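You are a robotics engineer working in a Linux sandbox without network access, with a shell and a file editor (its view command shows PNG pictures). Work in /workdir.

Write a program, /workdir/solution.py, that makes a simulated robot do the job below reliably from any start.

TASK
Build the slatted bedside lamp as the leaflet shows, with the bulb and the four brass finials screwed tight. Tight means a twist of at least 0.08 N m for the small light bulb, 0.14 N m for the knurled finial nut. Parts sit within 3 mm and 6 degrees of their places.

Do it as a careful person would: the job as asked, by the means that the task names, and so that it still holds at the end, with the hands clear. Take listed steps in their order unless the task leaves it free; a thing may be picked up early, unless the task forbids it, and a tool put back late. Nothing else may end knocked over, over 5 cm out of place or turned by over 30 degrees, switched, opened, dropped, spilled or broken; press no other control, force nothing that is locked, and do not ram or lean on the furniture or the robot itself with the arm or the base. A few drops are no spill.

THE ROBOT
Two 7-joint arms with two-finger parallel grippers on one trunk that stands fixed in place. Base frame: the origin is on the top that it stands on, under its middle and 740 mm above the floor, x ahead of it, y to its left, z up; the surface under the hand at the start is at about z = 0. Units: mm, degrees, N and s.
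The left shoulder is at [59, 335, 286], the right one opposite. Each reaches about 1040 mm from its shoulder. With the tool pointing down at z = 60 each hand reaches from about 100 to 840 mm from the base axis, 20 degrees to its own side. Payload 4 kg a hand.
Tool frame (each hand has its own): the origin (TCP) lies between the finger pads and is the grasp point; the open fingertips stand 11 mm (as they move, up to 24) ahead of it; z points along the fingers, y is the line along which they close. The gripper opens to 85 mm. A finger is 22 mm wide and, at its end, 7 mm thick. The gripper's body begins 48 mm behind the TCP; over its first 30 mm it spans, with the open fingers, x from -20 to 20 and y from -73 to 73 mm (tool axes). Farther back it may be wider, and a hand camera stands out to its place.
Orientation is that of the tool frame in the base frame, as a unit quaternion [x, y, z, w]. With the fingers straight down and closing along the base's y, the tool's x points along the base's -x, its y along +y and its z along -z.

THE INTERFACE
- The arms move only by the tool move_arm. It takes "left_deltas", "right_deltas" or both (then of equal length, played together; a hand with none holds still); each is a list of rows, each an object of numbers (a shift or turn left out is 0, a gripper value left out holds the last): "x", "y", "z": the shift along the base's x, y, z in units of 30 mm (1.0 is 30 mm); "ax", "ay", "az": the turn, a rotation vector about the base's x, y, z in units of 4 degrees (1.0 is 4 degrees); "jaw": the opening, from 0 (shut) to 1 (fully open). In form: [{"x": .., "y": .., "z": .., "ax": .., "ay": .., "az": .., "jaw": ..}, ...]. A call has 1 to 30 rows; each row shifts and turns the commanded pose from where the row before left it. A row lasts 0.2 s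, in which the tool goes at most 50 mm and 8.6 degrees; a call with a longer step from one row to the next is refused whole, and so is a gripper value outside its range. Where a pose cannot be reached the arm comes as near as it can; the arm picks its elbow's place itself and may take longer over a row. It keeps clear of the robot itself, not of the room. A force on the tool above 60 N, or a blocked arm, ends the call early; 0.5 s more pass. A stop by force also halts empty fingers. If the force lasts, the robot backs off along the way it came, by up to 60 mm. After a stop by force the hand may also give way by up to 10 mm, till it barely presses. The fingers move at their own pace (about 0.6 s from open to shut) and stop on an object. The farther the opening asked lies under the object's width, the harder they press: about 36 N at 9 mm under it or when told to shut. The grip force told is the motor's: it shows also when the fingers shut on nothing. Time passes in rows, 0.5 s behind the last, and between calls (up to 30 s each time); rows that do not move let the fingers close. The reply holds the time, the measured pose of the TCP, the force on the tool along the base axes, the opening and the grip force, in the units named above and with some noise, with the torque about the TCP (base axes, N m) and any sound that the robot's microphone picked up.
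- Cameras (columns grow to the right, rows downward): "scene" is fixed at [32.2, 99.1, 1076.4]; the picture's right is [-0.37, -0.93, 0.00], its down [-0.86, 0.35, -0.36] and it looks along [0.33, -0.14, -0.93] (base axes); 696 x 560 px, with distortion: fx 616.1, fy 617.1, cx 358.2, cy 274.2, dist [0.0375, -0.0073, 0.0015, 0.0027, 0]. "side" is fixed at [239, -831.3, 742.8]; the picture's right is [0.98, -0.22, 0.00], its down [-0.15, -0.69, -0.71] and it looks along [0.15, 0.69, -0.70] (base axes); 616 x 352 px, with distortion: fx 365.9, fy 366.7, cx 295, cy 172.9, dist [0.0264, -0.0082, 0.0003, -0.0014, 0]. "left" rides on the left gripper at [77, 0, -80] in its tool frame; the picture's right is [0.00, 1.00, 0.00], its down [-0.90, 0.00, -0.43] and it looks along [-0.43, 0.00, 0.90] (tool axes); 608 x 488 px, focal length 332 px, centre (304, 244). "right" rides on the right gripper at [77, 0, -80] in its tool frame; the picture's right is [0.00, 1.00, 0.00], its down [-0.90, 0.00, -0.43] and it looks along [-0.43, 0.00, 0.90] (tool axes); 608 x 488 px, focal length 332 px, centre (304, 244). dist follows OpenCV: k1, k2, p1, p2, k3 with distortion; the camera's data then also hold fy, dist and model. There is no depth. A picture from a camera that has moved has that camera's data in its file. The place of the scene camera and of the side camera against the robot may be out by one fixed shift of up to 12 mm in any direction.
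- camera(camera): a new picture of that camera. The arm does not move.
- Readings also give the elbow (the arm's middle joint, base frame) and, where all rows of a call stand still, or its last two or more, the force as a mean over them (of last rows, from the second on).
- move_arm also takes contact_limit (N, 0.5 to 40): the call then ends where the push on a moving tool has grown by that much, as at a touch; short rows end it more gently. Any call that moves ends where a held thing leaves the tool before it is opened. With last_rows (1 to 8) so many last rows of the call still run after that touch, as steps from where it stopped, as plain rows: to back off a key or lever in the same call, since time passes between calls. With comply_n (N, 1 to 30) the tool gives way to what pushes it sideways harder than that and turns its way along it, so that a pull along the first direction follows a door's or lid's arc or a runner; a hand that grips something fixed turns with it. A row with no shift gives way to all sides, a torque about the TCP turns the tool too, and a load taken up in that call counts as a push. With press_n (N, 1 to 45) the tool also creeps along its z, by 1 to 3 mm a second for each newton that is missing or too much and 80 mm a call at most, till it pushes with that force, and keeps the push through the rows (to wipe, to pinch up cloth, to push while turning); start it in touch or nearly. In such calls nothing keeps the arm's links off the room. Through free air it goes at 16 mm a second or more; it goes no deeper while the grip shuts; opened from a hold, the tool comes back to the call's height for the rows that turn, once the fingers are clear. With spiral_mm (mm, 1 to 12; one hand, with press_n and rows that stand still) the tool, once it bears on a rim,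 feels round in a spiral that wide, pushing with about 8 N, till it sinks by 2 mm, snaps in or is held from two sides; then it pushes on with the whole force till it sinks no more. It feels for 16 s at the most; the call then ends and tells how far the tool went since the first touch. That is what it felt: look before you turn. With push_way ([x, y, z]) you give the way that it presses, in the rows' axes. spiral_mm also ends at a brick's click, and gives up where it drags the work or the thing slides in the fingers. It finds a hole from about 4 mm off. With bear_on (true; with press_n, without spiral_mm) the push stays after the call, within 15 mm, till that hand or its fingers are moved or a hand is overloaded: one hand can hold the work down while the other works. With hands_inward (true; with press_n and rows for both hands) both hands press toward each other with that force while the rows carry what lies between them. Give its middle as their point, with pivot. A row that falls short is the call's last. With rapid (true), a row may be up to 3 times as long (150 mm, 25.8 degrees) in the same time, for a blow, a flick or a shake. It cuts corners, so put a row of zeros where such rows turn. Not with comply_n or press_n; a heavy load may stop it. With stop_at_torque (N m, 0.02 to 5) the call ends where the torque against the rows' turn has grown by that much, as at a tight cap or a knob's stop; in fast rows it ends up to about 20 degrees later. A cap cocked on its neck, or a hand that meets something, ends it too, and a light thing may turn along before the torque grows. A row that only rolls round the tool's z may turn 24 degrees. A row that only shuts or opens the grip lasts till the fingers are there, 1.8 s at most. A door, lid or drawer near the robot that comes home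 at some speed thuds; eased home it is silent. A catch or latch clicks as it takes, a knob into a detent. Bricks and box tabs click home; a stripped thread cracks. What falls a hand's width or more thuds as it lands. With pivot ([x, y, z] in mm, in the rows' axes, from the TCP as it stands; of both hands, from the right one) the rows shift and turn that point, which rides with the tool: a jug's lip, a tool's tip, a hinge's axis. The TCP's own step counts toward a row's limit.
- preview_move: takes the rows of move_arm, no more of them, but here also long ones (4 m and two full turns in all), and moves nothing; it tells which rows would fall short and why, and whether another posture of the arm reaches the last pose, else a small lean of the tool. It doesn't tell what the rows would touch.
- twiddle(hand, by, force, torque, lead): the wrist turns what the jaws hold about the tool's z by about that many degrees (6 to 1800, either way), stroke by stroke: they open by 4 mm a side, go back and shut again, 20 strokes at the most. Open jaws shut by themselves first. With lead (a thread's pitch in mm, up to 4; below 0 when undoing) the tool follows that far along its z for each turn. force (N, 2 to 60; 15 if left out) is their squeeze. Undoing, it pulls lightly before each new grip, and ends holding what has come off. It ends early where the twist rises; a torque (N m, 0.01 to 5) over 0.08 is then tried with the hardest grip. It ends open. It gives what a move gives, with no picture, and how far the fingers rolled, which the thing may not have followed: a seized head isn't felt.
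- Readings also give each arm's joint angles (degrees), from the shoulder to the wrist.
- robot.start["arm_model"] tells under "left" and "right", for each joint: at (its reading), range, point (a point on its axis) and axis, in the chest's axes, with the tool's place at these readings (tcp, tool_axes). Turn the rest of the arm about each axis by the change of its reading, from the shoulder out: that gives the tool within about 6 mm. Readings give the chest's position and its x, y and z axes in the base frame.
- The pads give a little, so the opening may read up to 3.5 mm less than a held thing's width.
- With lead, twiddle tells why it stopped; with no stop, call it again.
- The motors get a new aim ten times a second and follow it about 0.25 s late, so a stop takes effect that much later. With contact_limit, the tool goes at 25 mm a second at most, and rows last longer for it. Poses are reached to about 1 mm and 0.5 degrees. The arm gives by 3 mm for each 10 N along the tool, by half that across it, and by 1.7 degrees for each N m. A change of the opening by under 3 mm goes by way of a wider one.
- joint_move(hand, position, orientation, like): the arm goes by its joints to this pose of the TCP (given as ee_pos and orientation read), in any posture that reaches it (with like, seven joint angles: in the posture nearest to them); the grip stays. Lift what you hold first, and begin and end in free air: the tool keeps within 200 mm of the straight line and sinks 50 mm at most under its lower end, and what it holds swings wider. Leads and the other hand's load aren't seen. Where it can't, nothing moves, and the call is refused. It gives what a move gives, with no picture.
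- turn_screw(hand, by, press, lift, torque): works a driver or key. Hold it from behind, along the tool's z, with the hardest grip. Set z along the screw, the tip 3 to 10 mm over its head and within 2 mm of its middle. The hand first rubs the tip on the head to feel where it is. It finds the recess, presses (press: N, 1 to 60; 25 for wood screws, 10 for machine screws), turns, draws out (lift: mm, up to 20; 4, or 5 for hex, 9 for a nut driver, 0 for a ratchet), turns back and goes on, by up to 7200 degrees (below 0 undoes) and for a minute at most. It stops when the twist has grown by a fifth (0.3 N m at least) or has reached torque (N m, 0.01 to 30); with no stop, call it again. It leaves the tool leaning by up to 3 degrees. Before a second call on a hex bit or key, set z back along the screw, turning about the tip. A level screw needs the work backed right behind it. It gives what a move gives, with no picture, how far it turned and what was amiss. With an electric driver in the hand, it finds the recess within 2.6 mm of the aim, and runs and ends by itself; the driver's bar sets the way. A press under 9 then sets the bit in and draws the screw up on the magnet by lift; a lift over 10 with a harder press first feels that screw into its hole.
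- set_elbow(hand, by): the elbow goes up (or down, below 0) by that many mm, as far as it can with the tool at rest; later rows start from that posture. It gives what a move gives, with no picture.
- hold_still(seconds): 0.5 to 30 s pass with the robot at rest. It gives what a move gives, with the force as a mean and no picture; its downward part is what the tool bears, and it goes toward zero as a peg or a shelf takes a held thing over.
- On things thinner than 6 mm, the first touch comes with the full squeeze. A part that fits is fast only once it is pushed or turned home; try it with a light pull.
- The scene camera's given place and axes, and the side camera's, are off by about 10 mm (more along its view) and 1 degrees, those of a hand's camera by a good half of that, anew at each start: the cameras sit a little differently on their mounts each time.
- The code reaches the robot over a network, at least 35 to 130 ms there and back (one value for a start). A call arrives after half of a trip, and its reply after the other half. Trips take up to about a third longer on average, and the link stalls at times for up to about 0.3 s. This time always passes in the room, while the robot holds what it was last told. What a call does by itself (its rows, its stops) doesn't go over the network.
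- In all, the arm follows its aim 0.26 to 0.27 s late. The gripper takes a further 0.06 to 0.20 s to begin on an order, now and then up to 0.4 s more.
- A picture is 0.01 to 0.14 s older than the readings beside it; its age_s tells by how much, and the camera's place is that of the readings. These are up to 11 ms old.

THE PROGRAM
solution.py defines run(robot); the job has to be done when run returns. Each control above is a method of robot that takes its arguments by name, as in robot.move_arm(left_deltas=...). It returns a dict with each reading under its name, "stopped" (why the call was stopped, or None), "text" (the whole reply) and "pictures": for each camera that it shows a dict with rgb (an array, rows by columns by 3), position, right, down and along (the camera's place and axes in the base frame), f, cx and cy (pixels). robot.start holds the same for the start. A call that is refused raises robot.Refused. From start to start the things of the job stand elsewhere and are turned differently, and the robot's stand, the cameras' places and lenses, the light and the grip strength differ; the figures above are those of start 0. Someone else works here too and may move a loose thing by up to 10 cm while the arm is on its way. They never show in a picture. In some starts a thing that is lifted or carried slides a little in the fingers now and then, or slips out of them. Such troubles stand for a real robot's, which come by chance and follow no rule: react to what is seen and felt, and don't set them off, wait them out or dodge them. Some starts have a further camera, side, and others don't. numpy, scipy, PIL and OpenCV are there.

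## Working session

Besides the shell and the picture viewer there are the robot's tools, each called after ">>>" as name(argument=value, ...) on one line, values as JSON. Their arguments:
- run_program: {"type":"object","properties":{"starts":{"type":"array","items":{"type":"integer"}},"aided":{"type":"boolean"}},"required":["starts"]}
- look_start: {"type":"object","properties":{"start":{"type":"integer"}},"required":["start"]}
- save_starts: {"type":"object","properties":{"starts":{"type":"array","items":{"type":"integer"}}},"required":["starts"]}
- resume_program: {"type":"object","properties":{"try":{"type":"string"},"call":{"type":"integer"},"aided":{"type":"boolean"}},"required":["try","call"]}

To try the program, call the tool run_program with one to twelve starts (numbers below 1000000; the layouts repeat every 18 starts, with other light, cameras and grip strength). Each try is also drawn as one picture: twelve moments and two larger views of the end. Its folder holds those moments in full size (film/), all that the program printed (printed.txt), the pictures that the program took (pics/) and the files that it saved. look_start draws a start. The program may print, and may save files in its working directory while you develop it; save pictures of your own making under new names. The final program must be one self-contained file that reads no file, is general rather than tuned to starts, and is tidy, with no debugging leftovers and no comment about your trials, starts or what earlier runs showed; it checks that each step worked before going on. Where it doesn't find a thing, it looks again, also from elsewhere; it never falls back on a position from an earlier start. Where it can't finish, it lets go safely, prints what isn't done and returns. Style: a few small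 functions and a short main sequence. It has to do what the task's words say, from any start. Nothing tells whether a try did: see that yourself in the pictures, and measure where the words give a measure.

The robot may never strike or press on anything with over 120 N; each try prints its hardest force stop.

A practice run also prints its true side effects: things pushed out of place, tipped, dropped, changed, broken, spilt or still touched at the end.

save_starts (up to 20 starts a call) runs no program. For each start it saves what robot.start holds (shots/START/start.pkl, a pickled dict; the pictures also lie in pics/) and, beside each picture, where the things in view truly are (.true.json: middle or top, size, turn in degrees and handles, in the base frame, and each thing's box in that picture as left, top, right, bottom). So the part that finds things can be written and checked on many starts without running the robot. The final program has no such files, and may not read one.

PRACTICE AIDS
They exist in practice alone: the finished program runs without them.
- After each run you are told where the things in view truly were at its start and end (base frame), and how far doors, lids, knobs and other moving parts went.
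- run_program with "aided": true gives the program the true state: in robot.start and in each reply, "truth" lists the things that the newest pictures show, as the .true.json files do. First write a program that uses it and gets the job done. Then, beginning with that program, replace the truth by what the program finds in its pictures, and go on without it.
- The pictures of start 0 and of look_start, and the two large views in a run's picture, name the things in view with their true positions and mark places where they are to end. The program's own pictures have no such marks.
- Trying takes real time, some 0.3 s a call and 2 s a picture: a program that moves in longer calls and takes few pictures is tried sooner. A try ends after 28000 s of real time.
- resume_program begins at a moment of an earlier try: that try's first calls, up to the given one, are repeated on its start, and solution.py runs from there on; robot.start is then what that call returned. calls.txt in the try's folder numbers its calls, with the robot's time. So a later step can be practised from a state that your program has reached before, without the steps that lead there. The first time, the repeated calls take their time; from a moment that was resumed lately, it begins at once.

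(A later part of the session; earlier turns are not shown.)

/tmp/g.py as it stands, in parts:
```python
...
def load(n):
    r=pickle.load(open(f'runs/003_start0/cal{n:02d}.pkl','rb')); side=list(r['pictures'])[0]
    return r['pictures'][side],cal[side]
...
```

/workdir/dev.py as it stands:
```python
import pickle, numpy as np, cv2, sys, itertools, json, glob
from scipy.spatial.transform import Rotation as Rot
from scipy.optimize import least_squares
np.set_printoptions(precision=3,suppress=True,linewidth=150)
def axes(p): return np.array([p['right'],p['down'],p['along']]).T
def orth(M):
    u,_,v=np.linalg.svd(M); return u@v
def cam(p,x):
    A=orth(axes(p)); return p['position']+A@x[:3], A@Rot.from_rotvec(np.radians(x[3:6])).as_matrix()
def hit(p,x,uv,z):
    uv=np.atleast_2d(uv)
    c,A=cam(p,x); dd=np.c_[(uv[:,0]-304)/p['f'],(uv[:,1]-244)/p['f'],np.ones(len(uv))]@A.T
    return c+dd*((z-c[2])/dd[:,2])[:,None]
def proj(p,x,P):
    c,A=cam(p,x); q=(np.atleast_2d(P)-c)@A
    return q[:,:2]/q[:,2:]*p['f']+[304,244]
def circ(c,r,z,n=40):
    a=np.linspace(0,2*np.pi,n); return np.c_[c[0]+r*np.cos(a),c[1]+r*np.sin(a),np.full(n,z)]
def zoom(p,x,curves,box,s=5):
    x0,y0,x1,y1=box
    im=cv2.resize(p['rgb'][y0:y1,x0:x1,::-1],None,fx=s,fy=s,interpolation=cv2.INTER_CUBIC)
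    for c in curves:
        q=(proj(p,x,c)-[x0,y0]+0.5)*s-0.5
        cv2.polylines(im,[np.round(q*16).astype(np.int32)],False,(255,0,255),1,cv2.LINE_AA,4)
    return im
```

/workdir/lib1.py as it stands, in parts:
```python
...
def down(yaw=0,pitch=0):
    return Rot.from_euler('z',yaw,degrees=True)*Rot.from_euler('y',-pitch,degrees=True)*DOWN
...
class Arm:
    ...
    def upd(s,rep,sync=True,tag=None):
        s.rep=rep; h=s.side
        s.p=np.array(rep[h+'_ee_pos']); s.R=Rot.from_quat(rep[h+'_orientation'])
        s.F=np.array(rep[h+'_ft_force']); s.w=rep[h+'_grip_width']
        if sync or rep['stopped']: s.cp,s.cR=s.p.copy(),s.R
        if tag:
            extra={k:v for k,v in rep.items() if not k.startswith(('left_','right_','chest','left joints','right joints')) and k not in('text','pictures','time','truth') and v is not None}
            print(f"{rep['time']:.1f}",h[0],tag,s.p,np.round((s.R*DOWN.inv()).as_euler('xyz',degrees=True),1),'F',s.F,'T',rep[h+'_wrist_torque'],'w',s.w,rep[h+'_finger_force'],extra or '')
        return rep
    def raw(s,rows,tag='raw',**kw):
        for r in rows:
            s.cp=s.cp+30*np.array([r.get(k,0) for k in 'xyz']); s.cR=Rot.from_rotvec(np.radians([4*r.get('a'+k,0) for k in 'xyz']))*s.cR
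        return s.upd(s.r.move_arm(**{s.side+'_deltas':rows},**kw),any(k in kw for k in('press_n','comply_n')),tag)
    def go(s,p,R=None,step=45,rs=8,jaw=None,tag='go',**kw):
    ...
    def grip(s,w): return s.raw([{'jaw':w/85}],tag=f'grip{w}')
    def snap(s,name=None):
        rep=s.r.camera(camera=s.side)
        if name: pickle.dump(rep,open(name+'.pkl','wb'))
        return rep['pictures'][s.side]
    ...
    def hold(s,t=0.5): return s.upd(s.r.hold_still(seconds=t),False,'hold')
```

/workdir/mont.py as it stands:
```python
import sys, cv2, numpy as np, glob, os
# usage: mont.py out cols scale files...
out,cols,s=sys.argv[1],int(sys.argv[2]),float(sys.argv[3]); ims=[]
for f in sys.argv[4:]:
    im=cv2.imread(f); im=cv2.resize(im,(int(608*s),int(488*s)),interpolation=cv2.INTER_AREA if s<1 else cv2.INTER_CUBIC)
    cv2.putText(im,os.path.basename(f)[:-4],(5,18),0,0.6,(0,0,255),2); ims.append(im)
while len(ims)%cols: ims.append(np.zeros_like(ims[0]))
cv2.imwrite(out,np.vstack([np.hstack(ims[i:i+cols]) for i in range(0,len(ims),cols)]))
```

View /workdir/v/a.png

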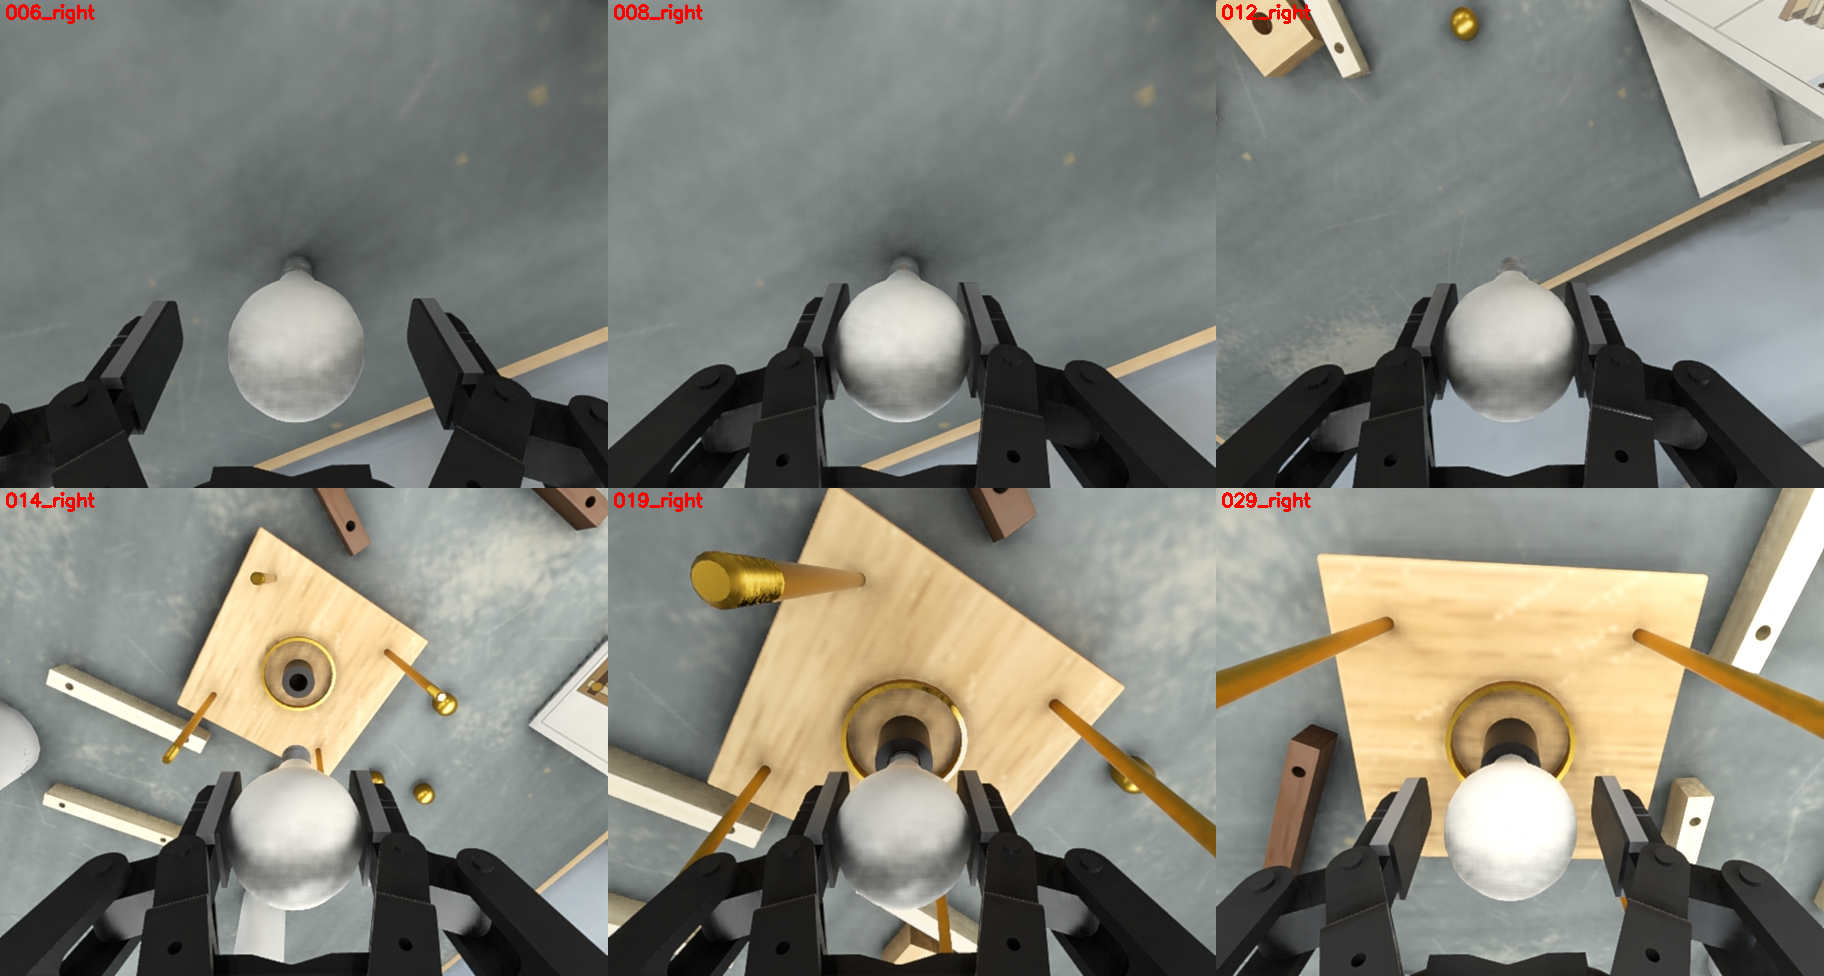

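```bash
cd /workdir; cat > fit0.py <<'E'
from dev import *
from scipy import ndimage as ndi
def ring(r,z,n=24,c=(0,0)):
    a=np.arange(n)*2*np.pi/n; return np.c_[c[0]+r*np.cos(a),c[1]+r*np.sin(a),np.full(n,z)]
def place(q,P): 
    return Rot.from_euler('z',q[2],degrees=True).apply(P)+[q[0],q[1],0]
LAMP=[np.array([[u*82,v*82,28.3] for u in(-1,1) for v in(-1,1)],float)]+[np.vstack([ring(3,30,c=(u*56,v*56)),ring(3,149.3,c=(u*56,v*56)),ring(2.1,150.3,c=(u*56,v*56))]) for u in(-1,1) for v in(-1,1)]
def contour(p,x,q,parts,step=3):
    P=[];N=[]
    for part in parts:
        uv=proj(p,x,place(q,part)); idx=cv2.convexHull(uv.astype(np.float32),returnPoints=False).ravel()
        idx=np.r_[idx,idx[0]]; e=np.diff(uv[idx],axis=0); l=np.linalg.norm(e,axis=1); s=np.r_[0,np.cumsum(l)]
        t=np.arange(0,s[-1],step); k=np.searchsorted(s,t,'right')-1; f=((t-s[k])/l[k])[:,None]
        P.append(part[idx[k]]*(1-f)+part[idx[k+1]]*f); N.append(np.c_[e[k,1],-e[k,0]]/l[k,None])
    return np.vstack(P),np.vstack(N)
def fit(p,x,q,parts,reaches=(8,4,2,2)):
    q=np.array(q,float); img=cv2.GaussianBlur(p['rgb'].astype(np.float32),(0,0),0.7)
    for r in reaches:
        P,N=contour(p,x,q,parts); uv=proj(p,x,place(q,P))
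        ok=(uv>r+2).all(1)&(uv<np.array([608,488])-r-3).all(1); P,N,uv=P[ok],N[ok],uv[ok]
        t=np.arange(-r-1,r+1.01,0.25); g=(uv[:,None]+t[None,:,None]*N[:,None]).astype(np.float32)
        pr=cv2.remap(img,g[...,0],g[...,1],cv2.INTER_CUBIC)
        d=np.linalg.norm(pr[:,8:]-pr[:,:-8],axis=2); tt=t[4:-4]
        k=d.argmax(1); good=(d.max(1)>15)&(k>0)&(k<len(tt)-1)
        tgt=uv+tt[k,None]*N
        s=least_squares(lambda v:((proj(p,x,place(v,P[good]))-tgt[good])*N[good]).sum(1),q,loss='cauchy',f_scale=max(r/4,0.5))
        q=s.x
    return q,(np.abs(s.fun)<1).sum()/len(P)
def loadpic(f):
    p=json.load(open(f[:-4]+'.json')); p={k:np.array(v) if isinstance(v,list) else v for k,v in p.items()}; p['rgb']=cv2.imread(f)[:,:,::-1].copy(); return p
if __name__=='__main__':
    cal=pickle.load(open('/tmp/cal0.pkl','rb'))
    for n in range(26):
        r=pickle.load(open(f'runs/003_start0/cal{n:02d}.pkl','rb')); side=list(r['pictures'])[0]
        print(n,*fit(r['pictures'][side],cal[side],[299,-106,-91],LAMP))
    for n in ('014','017','019','023','026','029'):
        print(n,*fit(loadpic(f'runs/004_start0/pics/{n}_right.png'),cal['right'],[299,-106,-92],LAMP))
E
python3 fit0.py
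```

```text
0 [ 299.017 -106.043  -90.908] 0.9589552238805971
1 [ 299.508 -106.042  -90.799] 0.8677494199535963
2 [ 299.13  -105.948  -90.861] 0.9164556962025316
3 [ 299.808 -105.748  -90.883] 0.8926174496644296
4 [ 299.318 -106.209  -90.907] 0.9402173913043478
5 [ 299.035 -105.649  -90.88 ] 0.9278996865203761
6 [ 299.133 -106.257  -90.878] 0.9224137931034483
7 [ 299.198 -106.1    -90.877] 0.908235294117647
8 [ 299.377 -106.07   -90.928] 0.9052224371373307
9 [ 299.604 -105.957  -90.861] 0.851520572450805
10 [ 299.615 -105.538  -90.854] 0.902127659574468
11 [ 299.45  -105.657  -90.874] 0.9006479481641468
12 [ 299.046 -105.971  -90.886] 0.973384030418251
13 [ 298.963 -106.735  -90.962] 0.9305555555555556
14 [ 299.535 -106.892  -90.907] 0.8802521008403361
15 [ 299.025 -106.941  -90.98 ] 0.9029345372460497
16 [ 299.518 -106.803  -90.986] 0.890020366598778
17 [ 299.084 -106.891  -90.957] 0.9317073170731708
18 [ 299.038 -106.86   -90.981] 0.9128065395095368
19 [ 298.974 -107.082  -91.01 ] 0.9076923076923077
20 [ 298.918 -107.002  -91.071] 0.937625754527163
21 [ 299.089 -106.923  -91.02 ] 0.8918918918918919
22 [ 299.2   -106.737  -91.006] 0.8170542635658915
23 [ 299.044 -106.514  -90.995] 0.9197651663405088
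24 [ 299.098 -106.84   -91.005] 0.9012345679012346
25 [ 298.983 -107.038  -90.952] 0.971830985915493
014 [ 299.005 -106.066  -90.877] 0.8135964912280702
017 [ 299.085 -105.968  -90.91 ] 0.6455424274973147
019 [ 299.329 -105.91   -90.973] 0.6650671785028791
023 [ 298.904 -105.766  -90.858] 0.6940850277264325
026 [ 298.646 -106.074  -90.968] 0.6315323294951284
029 [ 298.493 -106.303  -92.82 ] 0.6127886323268206
```

```bash
cd /workdir; cat lib1.py > solution.py; cat >> solution.py <<'E'
def run(robot):
    L=Arm(robot,'left'); A=Arm(robot,'right')
    C=np.array([298.5,-106.3]); YAW=-92.8
    A.grip(75)
    A.go([299,-106,260]); A.go([350,-250,260],down(-90)); A.go([419,-409,200],down(0),jaw=85); A.snap()
    A.go([419,-409,100],step=25); A.snap()
    A.grip(50); A.snap()
    A.go([419,-409,290]); A.hold()
    A.go([*C,290],down(-2.8)); A.snap()
    A.go([*C,230]); A.go([*C,150],step=10,contact_limit=3); A.snap()
    A.go([*C,120],step=2,contact_limit=3); A.hold(); A.snap()
    A.grip(70); A.go([*C,260]); A.snap()
    # walnut slat at 227,37 -26
    A.go([300,-400,330])
    L.go([227,37,250],down(-26)); L.snap()
    L.go([227,37,100],jaw=40); L.snap('s0')
E
```

```text
(no output)
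```

>>> resume_program(try="004_start0", call=23)

```text
start 0: the program ran to its end; ended at 163 s after 27 calls; force stops 0; side effects: none; picture: runs/005_start0/film.png
truly, at the start (base frame, mm): lamp base middle [299.0, -106.0, 75.0], turned -91.0 degrees; frosted sleeve middle [419.0, -409.0, 52.0], turned -51.0 degrees; walnut slat middle [261.0, 276.0, 11.0], turned 2.0 degrees; walnut slat middle [370.0, 118.0, 11.0], turned -2.0 degrees; maple slat middle [206.0, -358.0, 11.0], turned 3.0 degrees; maple slat middle [324.0, -504.0, 11.0], turned -21.0 degrees; walnut slat middle [358.0, 232.0, 11.0], turned 2.0 degrees; walnut slat middle [496.0, 304.0, 11.0], turned -93.0 degrees; maple slat middle [180.0, -222.0, 11.0], turned 1.0 degrees; maple slat middle [406.0, -240.0, 11.0], turned -12.0 degrees; walnut slat middle [252.0, 372.0, 11.0], turned -149.0 degrees; walnut slat middle [227.0, 37.0, 11.0], turned -26.0 degrees; small light bulb middle [620.0, -190.0, 39.0], turned -113.0 degrees; knurled finial nut middle [436.0, -175.0, 11.0], turned 123.0 degrees; knurled finial nut middle [494.0, -160.0, 11.0], turned 107.0 degrees; knurled finial nut middle [447.0, 187.0, 11.0], turned -140.0 degrees
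truly, at the end (base frame, mm): lamp base middle [299.0, -106.0, 75.0], turned -93.0 degrees; frosted sleeve middle [298.0, -106.0, 82.0], turned -54.0 degrees; walnut slat middle [261.0, 276.0, 11.0], turned 2.0 degrees; walnut slat middle [370.0, 118.0, 11.0], turned -2.0 degrees; maple slat middle [206.0, -358.0, 11.0], turned 3.0 degrees; maple slat middle [324.0, -504.0, 11.0], turned -21.0 degrees; walnut slat middle [358.0, 232.0, 11.0], turned 2.0 degrees; walnut slat middle [496.0, 304.0, 11.0], turned -93.0 degrees; maple slat middle [180.0, -222.0, 11.0], turned 1.0 degrees; maple slat middle [406.0, -240.0, 11.0], turned -12.0 degrees; walnut slat middle [252.0, 372.0, 11.0], turned -149.0 degrees; walnut slat middle [227.0, 37.0, 11.0], turned -26.0 degrees; small light bulb middle [299.0, -106.0, 78.0], turned -141.0 degrees; knurled finial nut middle [436.0, -175.0, 11.0], turned 123.0 degrees; knurled finial nut middle [494.0, -160.0, 11.0], turned 107.0 degrees; knurled finial nut middle [447.0, 187.0, 11.0], turned -140.0 degrees
127.3 r grip75 [ 298.6 -106.5   94.3] [  0.7  -0.5 179.9] F [ 0.   0.  -0.5] T [0.01, 0.01, -0.01] w 74.6 0.1 
128.8 r go[ 299 -106  260] [ 298.8 -105.9  259.9] [  0.5  -0.2 179.8] F [-0.3  0.3 -0.3] T [-0.02, -0.03, -0.02] w 74.6 0.1 
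131.8 r go[ 350 -250  260] [ 350.  -249.9  260. ] [  0.    0.3 -89.8] F [-0.5 -0.7  0. ] T [0.01, -0.03, -0.03] w 74.6 0.1 
135.6 r go[ 419 -409  200] [ 420.6 -408.5  200.6] [-0.2  0.1  0.3] F [0.  0.4 0.2] T [0.0, -0.02, -0.01] w 85.0 0.1 
137.2 r go[ 419 -409  100] [ 419.8 -408.4   99.9] [-0.1  0.2  0.2] F [-0.1 -0.3 -0.2] T [0.03, -0.03, -0.01] w 85.0 0.1 
139.2 r grip50 [ 420.1 -408.4  100.4] [-0.2  0.2  0.2] F [-0.1  0.2 -0.2] T [-0.02, 0.02, 0.01] w 57.4 21.5 
140.9 r go[ 419 -409  290] [ 419.  -409.1  288.9] [-0.2  0.1  0.2] F [ 0.  -1.6 -0.7] T [0.03, 0.02, -0.01] w 57.4 22.2 
142.1 r hold [ 419.2 -409.   288.7] [-0.2  0.2  0.2] F [-0.7  0.3 -0.9] T [-0.02, -0.01, 0.0] w 57.4 21.7 
144.3 r go[ 298.5 -106.3  290. ] [ 299.6 -105.5  291.3] [-0.2 -0.  -2.9] F [-0.2  0.1 -1. ] T [0.02, 0.02, 0.01] w 57.4 21.1 
145.6 r go[ 298.5 -106.3  230. ] [ 299.  -105.7  230.4] [ 0.  -0.1 -2.9] F [ 0.5 -0.5 -0.5] T [-0.01, 0.03, 0.03] w 57.4 21.2 
149.4 r go[ 298.5 -106.3  150. ] [ 298.8 -106.7  149.9] [-0.1 -0.  -2.9] F [-0.6  0.2 -0.6] T [-0.01, -0.03, 0.03] w 57.4 21.7 
152.5 r go[ 298.5 -106.3  120. ] [ 299.5 -106.2  130.5] [-0.1 -0.  -2.9] F [-0.1  0.1  0.7] T [-0.01, 0.05, 0.03] w 57.4 21.3 {'stopped': "stopped in row 12 (right hand): the force on the tool changed by as much as was asked; the commanded pose now lies on the row's line, as far along as the tool got", 'stopped in row 12 (right hand)': "the force on the tool changed by as much as was asked; the commanded pose now lies on the row's line, as far along as the tool got"}
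153.7 r hold [ 299.6 -106.2  130.5] [-0.1 -0.  -2.9] F [-0.7 -0.3 -0.8] T [-0.03, 0.03, 0.0] w 57.4 21.5 
154.9 r grip70 [ 299.6 -106.1  130.4] [-0.1 -0.  -2.9] F [-0.3 -0.5  0.1] T [0.02, 0.02, -0.02] w 70.4 0.1 
156.1 r go[ 298.5 -106.3  260. ] [ 299.1 -106.   260.5] [ 0.  -0.1 -2.9] F [ 0.6 -0.4  0.5] T [-0.01, 0.03, 0.02] w 70.4 0.0 
158.8 r go[ 300 -400  330] [ 301.1 -400.8  331.7] [ 0.3 -0.1 -2.9] F [-0.1 -0.3  0.3] T [-0.01, 0.0, -0.03] w 70.4 0.1 
161.6 l go[227  37 250] [227.5  37.1 250. ] [  0.1  -0.1 -26.1] F [-0.5 -0.4  0.7] T [0.01, 0.01, 0.01] w 84.9 0.1 
163.1 l go[227  37 100] [227.3  36.9  99.8] [  0.2   0.2 -26.1] F [ 0.1 -0.8  0.4] T [0.01, 0.01, 0.02] w 40.4 0.0
```

```bash
cd /workdir; cp /tmp/cal0.pkl cal0.pkl; sed -i 's/v\*82,28.3\]/v*82,30]/' fit0.py; python3 fit0.py | awk 'NR%3==1'; cat > exp0.py <<'E'
import sys; sys.path.insert(0,'/workdir')
from lib1 import *
from fit0 import *
np.set_printoptions(precision=2,suppress=True,linewidth=150)
cal=pickle.load(open('/workdir/cal0.pkl','rb'))
def holes(p,k=21,amax=250):
    g=cv2.cvtColor(p['rgb'],cv2.COLOR_RGB2GRAY).astype(np.float32)
    g=cv2.GaussianBlur(g,(0,0),0.7)
    bg=cv2.morphologyEx(g,cv2.MORPH_CLOSE,cv2.getStructuringElement(cv2.MORPH_ELLIPSE,(k,k)))
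    r=1-g/(bg+5)
    n,lab,st,cen=cv2.connectedComponentsWithStats((r>0.35).astype(np.uint8))
    out=[]
    for i in range(1,n):
        x,y,w,h,a=st[i]
        if 12<a<amax and a>0.62*w*h and max(w,h)<1.8*min(w,h) and x>2 and y>2 and x+w<605 and y+h<485:
            m=cv2.dilate((lab==i).astype(np.uint8),np.ones((3,3)))>0
            yy,xx=np.nonzero(m); ww=np.clip((r[m]-0.15)/0.4,0,1)
            out.append(((xx*ww).sum()/ww.sum(),(yy*ww).sum()/ww.sum(),a))
    return np.array(out)
def slat_pose(p,x,c,yaw):
    W=hit(p,x,holes(p,41,900),21.5)[:,:2]; u=np.array([np.cos(np.radians(yaw)),np.sin(np.radians(yaw))])
    a=W[np.linalg.norm(W-(c-56*u),axis=1).argmin()]; b=W[np.linalg.norm(W-(c+56*u),axis=1).argmin()]
    y=np.degrees(np.arctan2(*(b-a)[::-1])); y=yaw+(y-yaw+180)%360-180
    print('slat',(a+b)/2,y,np.linalg.norm(b-a)); return (a+b)/2,y
def lay(A,c,yaw,lamp,pyaw,sign,layer,off=(0,0),mode='plain'):
    x=cal[A.side]
    A.go([*c,230],down(yaw),jaw=40); A.go([*c,110]); c,yaw=slat_pose(A.snap(),x,np.array(c),yaw)
    A.go([*c,29],down(yaw),step=25); A.grip(0); g=A.p.copy(); gR=A.R
    A.go([*c,230]); A.go([*lamp[:2],230],down(pyaw)); p=A.snap(); lamp,q=fit(p,x,lamp,LAMP); print('lamp',lamp,q)
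    pyaw=pyaw+(lamp[2]-pyaw+45)%90-45
    R=down(pyaw); t=np.r_[lamp[:2],0]+R.apply([0,56*sign,0])
    inhand=gR.inv().apply(np.r_[c,0]-g); print('inhand',inhand)
    t=t-R.apply([inhand[0],0,0])+R.apply([*off,0]); z0=150.3+g[2]
    A.go([*t[:2],z0+8],R); A.snap()
    A.go([*t[:2],z0-12],step=2,contact_limit=3); A.hold(); A.snap()
    if A.p[2]>z0-6:
        rep=A.raw([{}]*3,press_n=5,spiral_mm=3,tag='spiral'); A.snap()
    A.go([*A.cp[:2],max(128,30+22*layer+g[2]-3)],step=10,contact_limit=5); A.hold(); A.snap()
    A.grip(24); A.snap()
    A.go([*A.cp[:2],230]); A.snap()
    return lamp
E
cat > solution.py <<'E'
import sys; sys.path.insert(0,'/workdir')
from exp0 import *
def run(robot):
    L=Arm(robot,'left'); A=Arm(robot,'right')
    lamp=np.array([298.5,-107,-92.9])
    lamp=lay(L,[227,37],-26,lamp,87,1,0)
    lamp=lay(L,[370,118],-2,lamp,87,-1,0,off=(1.5,1.5))
E
```

```text
0 [ 298.999 -106.054  -90.9  ] 0.9440298507462687
3 [ 299.135 -105.687  -90.851] 0.8970917225950783
6 [ 299.052 -106.022  -90.864] 0.9053763440860215
9 [ 299.449 -105.692  -91.048] 0.708185053380783
12 [ 298.8   -105.947  -90.888] 0.9696969696969697
15 [ 298.96  -106.933  -91.002] 0.7567567567567568
18 [ 298.913 -106.883  -90.971] 0.9157608695652174
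21 [ 299.049 -106.906  -91.009] 0.715008431703204
24 [ 299.05  -106.758  -91.006] 0.8296296296296296
017 [ 299.144 -105.898  -90.939] 0.480728051391863
026 [ 298.632 -106.696  -91.172] 0.4977934686672551
```

>>> resume_program(try="005_start0", call=50)

```text
start 0: the program ran to its end; ended at 218 s after 42 calls; force stops 0; side effects: none; picture: runs/006_start0/film.png
truly, at the start (base frame, mm): lamp base middle [299.0, -106.0, 75.0], turned -91.0 degrees; frosted sleeve middle [419.0, -409.0, 52.0], turned -51.0 degrees; walnut slat middle [261.0, 276.0, 11.0], turned 2.0 degrees; walnut slat middle [370.0, 118.0, 11.0], turned -2.0 degrees; maple slat middle [206.0, -358.0, 11.0], turned 3.0 degrees; maple slat middle [324.0, -504.0, 11.0], turned -21.0 degrees; walnut slat middle [358.0, 232.0, 11.0], turned 2.0 degrees; walnut slat middle [496.0, 304.0, 11.0], turned -93.0 degrees; maple slat middle [180.0, -222.0, 11.0], turned 1.0 degrees; maple slat middle [406.0, -240.0, 11.0], turned -12.0 degrees; walnut slat middle [252.0, 372.0, 11.0], turned -149.0 degrees; walnut slat middle [227.0, 37.0, 11.0], turned -26.0 degrees; small light bulb middle [620.0, -190.0, 39.0], turned -113.0 degrees; knurled finial nut middle [436.0, -175.0, 11.0], turned 123.0 degrees; knurled finial nut middle [494.0, -160.0, 11.0], turned 107.0 degrees; knurled finial nut middle [447.0, 187.0, 11.0], turned -140.0 degrees
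truly, at the end (base frame, mm): lamp base middle [299.0, -106.0, 75.0], turned -93.0 degrees; frosted sleeve middle [298.0, -106.0, 82.0], turned -54.0 degrees; walnut slat middle [261.0, 276.0, 11.0], turned 2.0 degrees; walnut slat middle [355.0, -109.0, 41.0], turned 87.0 degrees; maple slat middle [206.0, -358.0, 11.0], turned 3.0 degrees; maple slat middle [324.0, -504.0, 11.0], turned -21.0 degrees; walnut slat middle [358.0, 232.0, 11.0], turned 2.0 degrees; walnut slat middle [496.0, 304.0, 11.0], turned -93.0 degrees; maple slat middle [180.0, -222.0, 11.0], turned 1.0 degrees; maple slat middle [406.0, -240.0, 11.0], turned -12.0 degrees; walnut slat middle [252.0, 372.0, 11.0], turned -149.0 degrees; walnut slat middle [243.0, -104.0, 148.0], turned 87.0 degrees; small light bulb middle [299.0, -106.0, 78.0], turned -141.0 degrees; knurled finial nut middle [436.0, -175.0, 11.0], turned 123.0 degrees; knurled finial nut middle [494.0, -160.0, 11.0], turned 107.0 degrees; knurled finial nut middle [447.0, 187.0, 11.0], turned -140.0 degrees
d [ 243.1 -104.2  166.3] [-0.4 -0.1 87.2] F [-0.2 -0.4  0.4] T [0.01, 0.02, 0.01] w 15.9 36.4 
183.3 l grip24 [ 243.1 -104.2  166.3] [-0.4 -0.1 87.2] F [-0.4  0.7  0.1] T [0.01, 0.02, 0.03] w 24.3 0.0 
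184.5 l go[ 243.1 -104.1  230. ] [ 242.9 -103.5  230.3] [-0.5 -0.  87.2] F [-0.6 -0.3 -1.2] T [0.01, -0.03, 0.01] w 24.3 0.0 
187.8 l go[370 118 230] [370.4 117.2 229.9] [ 0.  -0.1 -1.9] F [ 0.6  0.8 -0.4] T [-0.02, -0.02, -0.01] w 40.0 0.0 
189.0 l go[370 118 110] [370.9 116.9 110. ] [ 0.3 -0.1 -1.9] F [-0.2 -0.1  0.3] T [-0.05, 0.02, 0.03] w 39.4 0.0 
slat [369.7  117.79] -1.7400300397927424 112.06028876392834
190.7 l go[369.7 117.8  29. ] [369.8 117.4  29.6] [ 0.3 -0.1 -1.9] F [ 0.2  0.  -0.1] T [-0.01, 0.01, -0.01] w 40.1 0.0 
192.0 l grip0 [370.  117.1  29.9] [ 0.2 -0.2 -1.9] F [ 0.1 -0.2 -0.8] T [-0.01, 0.0, 0.0] w 15.9 35.3 
193.8 l go[369.7 117.8 230. ] [370.1 118.3 230.6] [ 0.2 -0.1 -1.9] F [-1.   0.2 -0.3] T [0.02, 0.01, 0.0] w 15.9 35.8 
196.9 l go[ 298.8 -107.2  230. ] [ 299.3 -108.3  230.3] [ 0.2  0.1 86.7] F [ 0.8  0.7 -0.3] T [-0.04, 0.0, -0.01] w 15.9 35.4 
lamp [ 298.25 -107.07  -93.13] 0.635673624288425
inhand [ 0.44  0.56 29.9 ]
198.1 l go[ 352.6 -111.1  188.2] [ 353.7 -112.7  188. ] [ 0.3  0.  86.7] F [-0.7 -0.4 -0.7] T [0.0, -0.02, -0.01] w 15.9 35.7 
200.3 l go[ 352.6 -111.1  168.2] [ 353.2 -112.   180.4] [ 0.2 -0.1 86.7] F [-0.7  0.6  0.9] T [0.07, -0.03, 0.0] w 15.9 35.4 {'stopped': "stopped in row 7 (left hand): the force on the tool changed by as much as was asked; the commanded pose now lies on the row's line, as far along as the tool got", 'stopped in row 7 (left hand)': "the force on the tool changed by as much as was asked; the commanded pose now lies on the row's line, as far along as the tool got"}
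201.4 l hold [ 353.3 -112.   180.4] [ 0.2 -0.1 86.7] F [-0.2  0.   1.4] T [0.08, 0.0, 0.0] w 15.9 35.7 
212.7 l spiral [ 355.1 -109.1  116.3] [ 0.6  0.2 86.8] F [0.1 0.9 7.6] T [0.03, 0.21, -0.07] w 15.9 35.7 {'the left tool went since the first touch': [1.8, 3.0, -63.9]}
213.9 l go[ 355.1 -109.1  128. ] [ 354.5 -108.8  123.6] [ 0.5  0.2 87. ] F [ 2.4 -1.3 -2.3] T [0.0, -0.09, 0.06] w 15.9 35.8 
215.1 l hold [ 354.5 -108.8  123.7] [ 0.5  0.2 87. ] F [ 2.1 -1.3 -1.4] T [0.02, -0.07, 0.08] w 15.9 35.7 
216.4 l grip24 [ 354.1 -108.6  124.5] [ 0.5  0.2 86.4] F [-0.3 -1.3  0.3] T [-0.01, -0.05, 0.01] w 23.7 0.1 
218.0 l go[ 355.1 -109.1  230. ] [ 354.8 -108.7  226.8] [ 0.6  0.1 86.5] F [-0.8  0.2 -0.2] T [-0.02, 0.01, -0.01] w 23.7 0.1
```

```bash
cd /workdir; sed -i "s/^        return rep$/        return rep/; s/if not k.startswith((/if not k.startswith(('stopped in',/" lib1.py; sed -i "s/extra or '')/str(extra)[:150] if extra else '')/" lib1.py; head -17 runs/006_start0/printed.txt | cut -c1-220; p=runs/006_start0/pics; ls $p/*.png | xargs -n1 basename | tr '\n' ' '; python3 mont.py v/a.png 4 0.8 $(ls $p/*left.png | tail -15)
```

```text
164.6 l go[227  37 230] [225.4  37.9 229.4] [ -0.4  -0.2 -26.1] F [-0.3 -0.3 -0.7] T [0.04, -0.06, -0.02] w 40.7 0.1 
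165.8 l go[227  37 110] [226.6  37.1 109. ] [ -0.1  -0.1 -26. ] F [-0.2  0.1 -0.3] T [-0.03, -0.03, -0.01] w 40.7 0.1 
slat [227.    35.83] -25.60837058843478 111.9271691663602
167.5 l go[227.   35.8  29. ] [226.4  35.4  29.2] [ -0.2   0.3 -25.7] F [ 0.3  1.  -0.1] T [-0.02, 0.01, -0.01] w 40.5 0.1 
168.7 l grip0 [226.5  35.2  29.7] [ -0.3   0.2 -25.7] F [-0.2 -0.5 -0.1] T [-0.02, 0.04, 0.02] w 15.9 36.1 
170.4 l go[227.   35.8 230. ] [226.6  36.5 231. ] [ -0.3   0.2 -25.7] F [ 0.1 -0.4 -0.3] T [0.05, -0.01, -0.01] w 15.9 35.5 
174.1 l go[ 298.5 -107.   230. ] [ 298.8 -106.3  229.2] [-0.2 -0.3 86.7] F [ 0.6  0.1 -1.6] T [0.02, 0.02, -0.01] w 15.9 36.3 
lamp [ 298.75 -107.23  -92.95] 0.720532319391635
inhand [-0.27  0.93 29.7 ]
175.3 l go[ 242.8 -104.6  188. ] [ 243.2 -103.9  187.4] [-0.6 -0.1 87.2] F [-0.1  1.4  0.3] T [-0.03, 0.04, -0.04] w 15.9 36.0 
178.1 l go[ 242.8 -104.6  168. ] [ 243.3 -104.1  168.4] [-0.4 -0.1 87.2] F [0.3 0.2 0.5] T [-0.01, 0.03, -0.01] w 15.9 35.9 
179.2 l hold [ 243.3 -104.1  168.3] [-0.4 -0.1 87.2] F [-0.3  0.3 -0.1] T [-0.01, 0.0, -0.02] w 15.9 35.6 
180.5 l go[ 242.8 -104.6  128. ] [ 243.1 -104.1  166.3] [-0.4  0.1 87.2] F [0.  0.  1.3] T [0.01, -0.01, 0.02] w 15.9 36.2 {'stopped': "stopped in row 1 (left hand): the force on the tool changed by as much as was asked;
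181.6 l hold [ 243.1 -104.2  166.3] [-0.4 -0.1 87.2] F [-0.2 -0.4  0.4] T [0.01, 0.02, 0.01] w 15.9 36.4 
183.3 l grip24 [ 243.1 -104.2  166.3] [-0.4 -0.1 87.2] F [-0.4  0.7  0.1] T [0.01, 0.02, 0.03] w 24.3 0.0 
184.5 l go[ 243.1 -104.1  230. ] [ 242.9 -103.5  230.3] [-0.5 -0.  87.2] F [-0.6 -0.3 -1.2] T [0.01, -0.03, 0.01] w 24.3 0.0 
187.8 l go[370 118 230] [370.4 117.2 229.9] [ 0.  -0.1 -1.9] F [ 0.6  0.8 -0.4] T [-0.02, -0.02, -0.01] w 40.0 0.0 
063_left.png 066_left.png 072_left.png 074_left.png 077_left.png 081_left.png 083_left.png 085_left.png 088_left.png 094_left.png 096_left.png 100_left.png 103_left.png 106_left.png 108_left.png 110_left.png 
```

View /workdir/v/a.png

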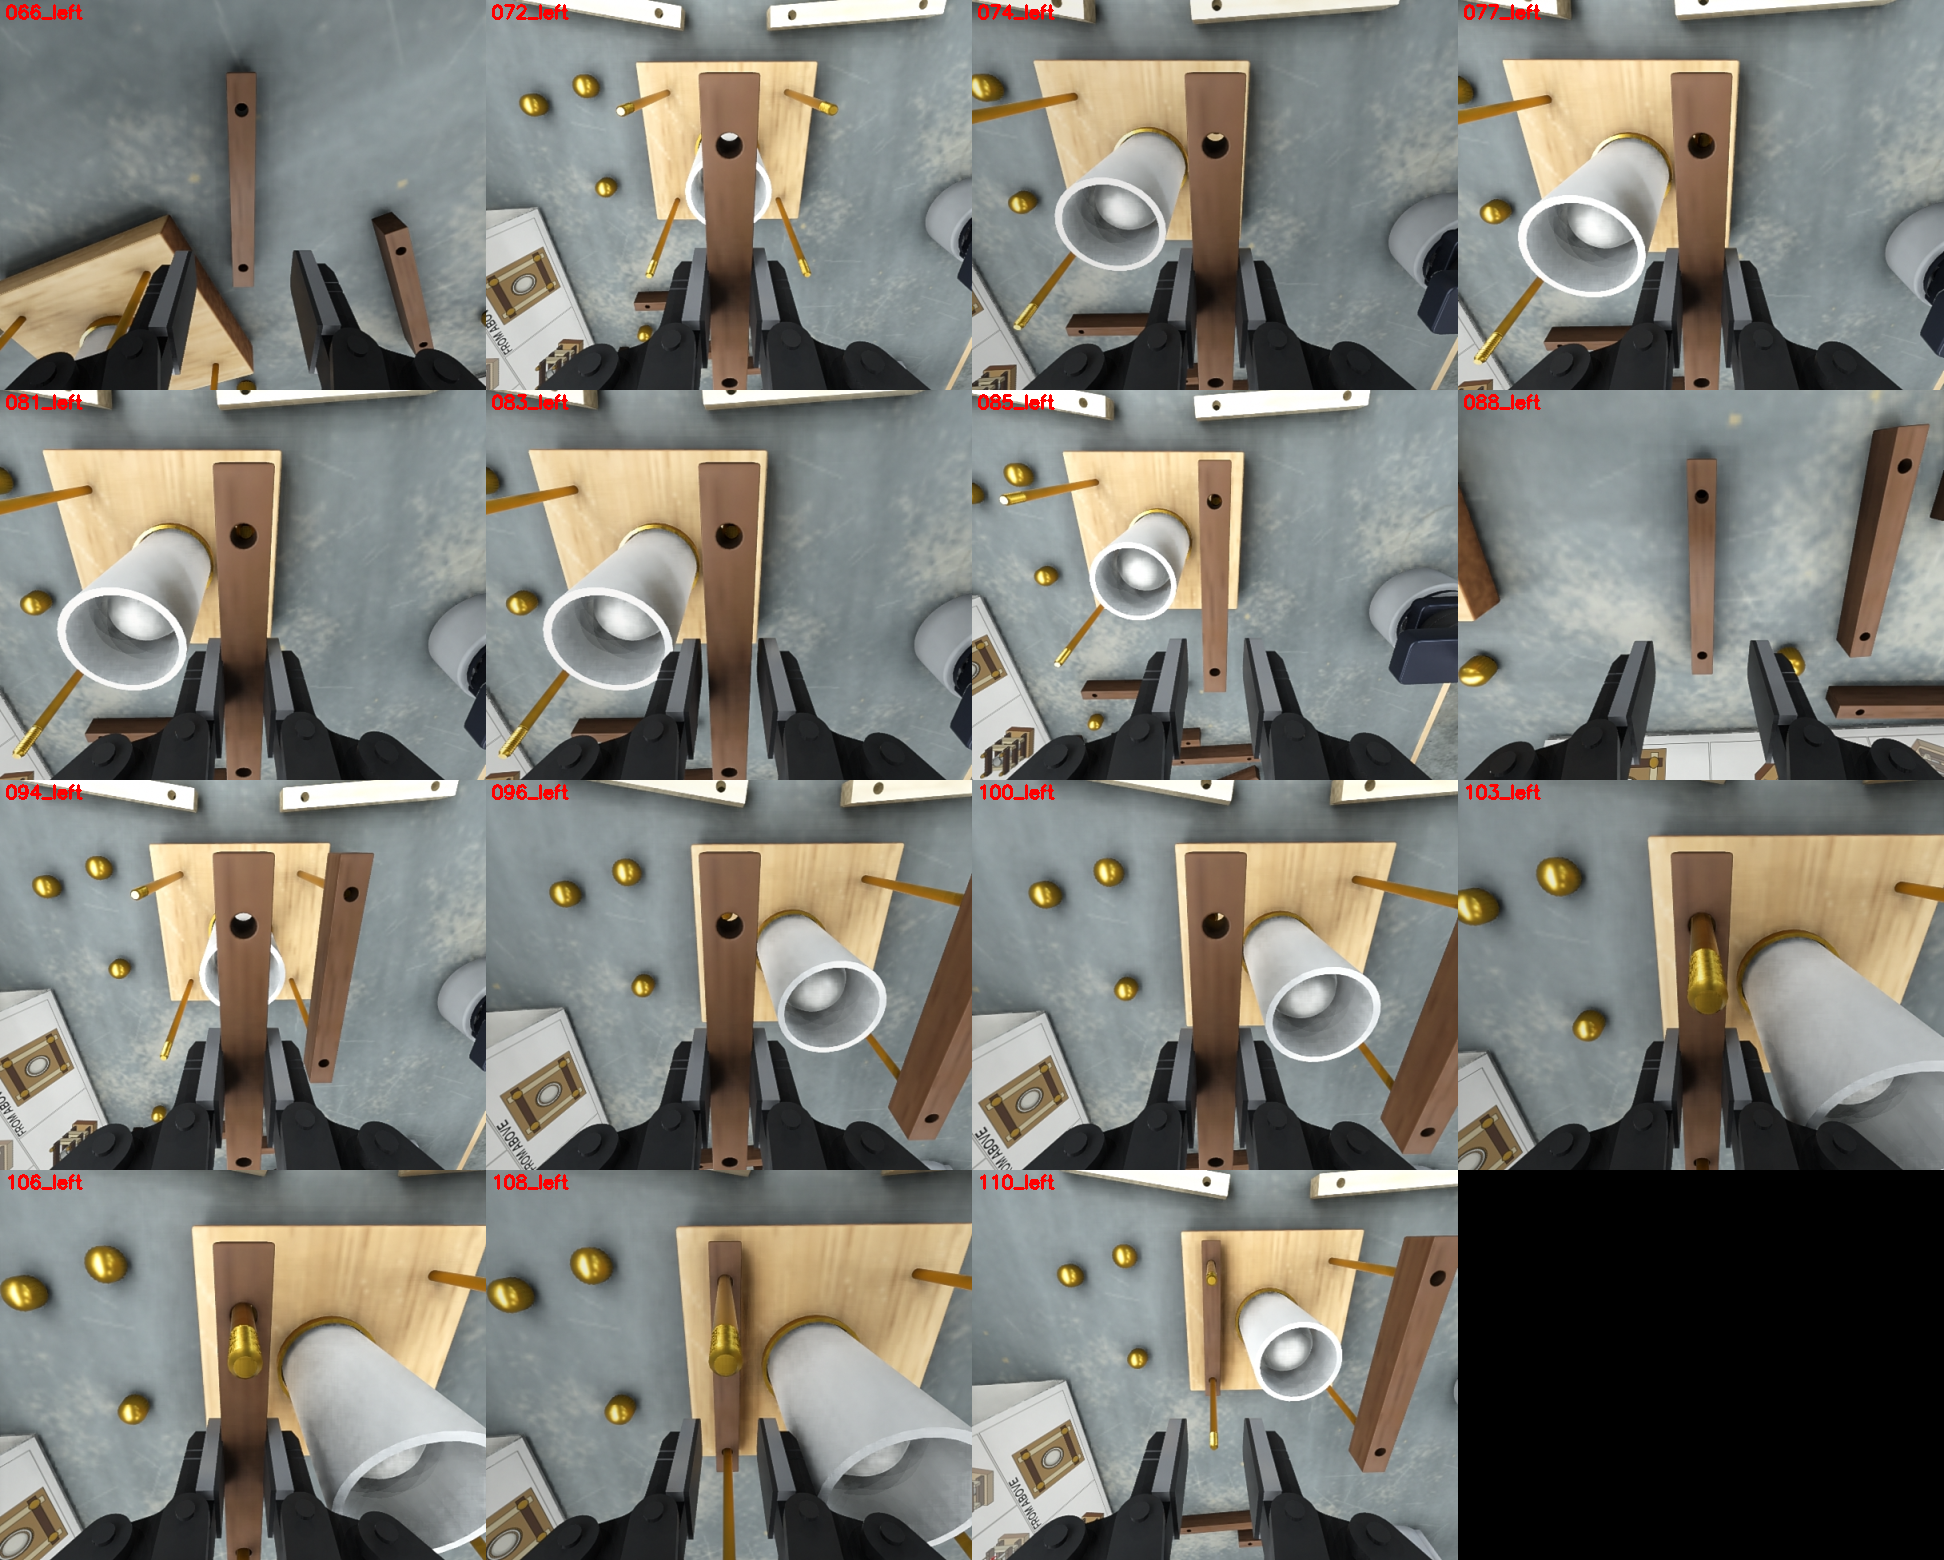

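```bash
cd /workdir; sed -i 's/v\*82,30\]/v*82,28.6]/' fit0.py; cat >> exp0.py <<'E'
def servo(A,pt,tgt,R,tol=0.3,n=4):
    for k in range(n):
        e=tgt-(A.p+A.R.apply(pt)); w=(R*A.R.inv())
        if np.linalg.norm(e[:2])<tol and w.magnitude()<np.radians(0.25): break
        A.go(A.cp+0.7*e,Rot.from_rotvec(0.7*w.as_rotvec())*A.cR,tag='servo')
def wiggle(A,r,down_mm,n=12,turns=1.5,yaw=0,**kw):
    t=np.linspace(0,1,n+1); rad=r*np.minimum(1,np.minimum(t*3,(1-t)*6)); a=2*np.pi*turns*t
    P=np.c_[rad*np.cos(a),rad*np.sin(a),-down_mm*np.minimum(1,t*6)]
    return A.raw([dict(zip('xyz',map(float,d/30))) for d in np.diff(P,axis=0)],tag='wiggle',**kw)
def lay(A,c,yaw,lamp,pyaw,sign,layer,off=(0,0),mode='plain'):
    x=cal[A.side]
    A.go([*c,230],down(yaw),jaw=40,tag=''); A.go([*c,110]); c,yaw=slat_pose(A.snap(),x,np.array(c),yaw)
    A.go([*c,32],down(yaw),step=25); A.grip(0); g=A.p.copy(); gR=A.R
    A.go([*c,230]); A.go([*lamp[:2],230],down(pyaw)); p=A.snap(); lamp,q=fit(p,x,lamp,LAMP); print('lamp',lamp,q)
    pyaw=pyaw+(lamp[2]-pyaw+45)%90-45
    R=down(pyaw); t=np.r_[lamp[:2],0]+R.apply([0,56*sign,0])+R.apply([*off,0])
    pt=gR.inv().apply(np.r_[c,0]-g); pt[1]=0
    A.go(t+[0,0,154]-R.apply(pt),R)
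    servo(A,pt,t+[0,0,154],R)
    for k in range(5):
        A.go([*A.cp[:2],125+pt[2]],step=4,contact_limit=3)
        b=A.p+A.R.apply(pt); print('   bottom',b-t)
        if b[2]<130: break
        if mode=='plain': wiggle(A,0.8+0.3*k,1.2)
        else: wiggle(A,0.8+0.3*k,0,press_n=3)
    A.go([*A.cp[:2],max(124,30+22*layer+g[2]-3)],step=10,contact_limit=5)
    A.grip(24); 
    A.go([*A.cp[:2],230]); A.snap()
    return lamp
E
cat > solution.py <<'E'
import sys; sys.path.insert(0,'/workdir')
from exp0 import *
def run(robot):
    t0=time.time()
    L=Arm(robot,'left'); A=Arm(robot,'right')
    lamp=np.array([298.5,-107,-92.9])
    lamp=lay(L,[227,37],-26,lamp,87,1,0)
    lamp=lay(L,[370,118],-2,lamp,87,-1,0,off=(0.7,0.7))
    L.go([300,350,250],down(0))
    lamp=lay(A,[180,-222],1,lamp,-3,1,1,off=(-0.7,0.7),mode='press')
    lamp=lay(A,[406,-240],-12,lamp,-3,-1,1)
    A.go([300,-450,250],down(0))
    lamp=lay(L,[358,232],2,lamp,87,1,2,off=(1.5,0))
    lamp=lay(L,[261,276],2,lamp,87,-1,2)
    L.go([300,350,250],down(0))
    lamp=lay(A,[206,-358],3,lamp,-3,1,3,off=(0,1.5),mode='press')
    lamp=lay(A,[324,-504],-21,lamp,-3,-1,3)
    A.go([300,-450,250],down(0))
    lamp=lay(L,[252,372],31,lamp,87,1,4)
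    lamp=lay(L,[496,304],87,lamp,87,-1,4)
    print('real',time.time()-t0)
E
```

```text
(no output)
```

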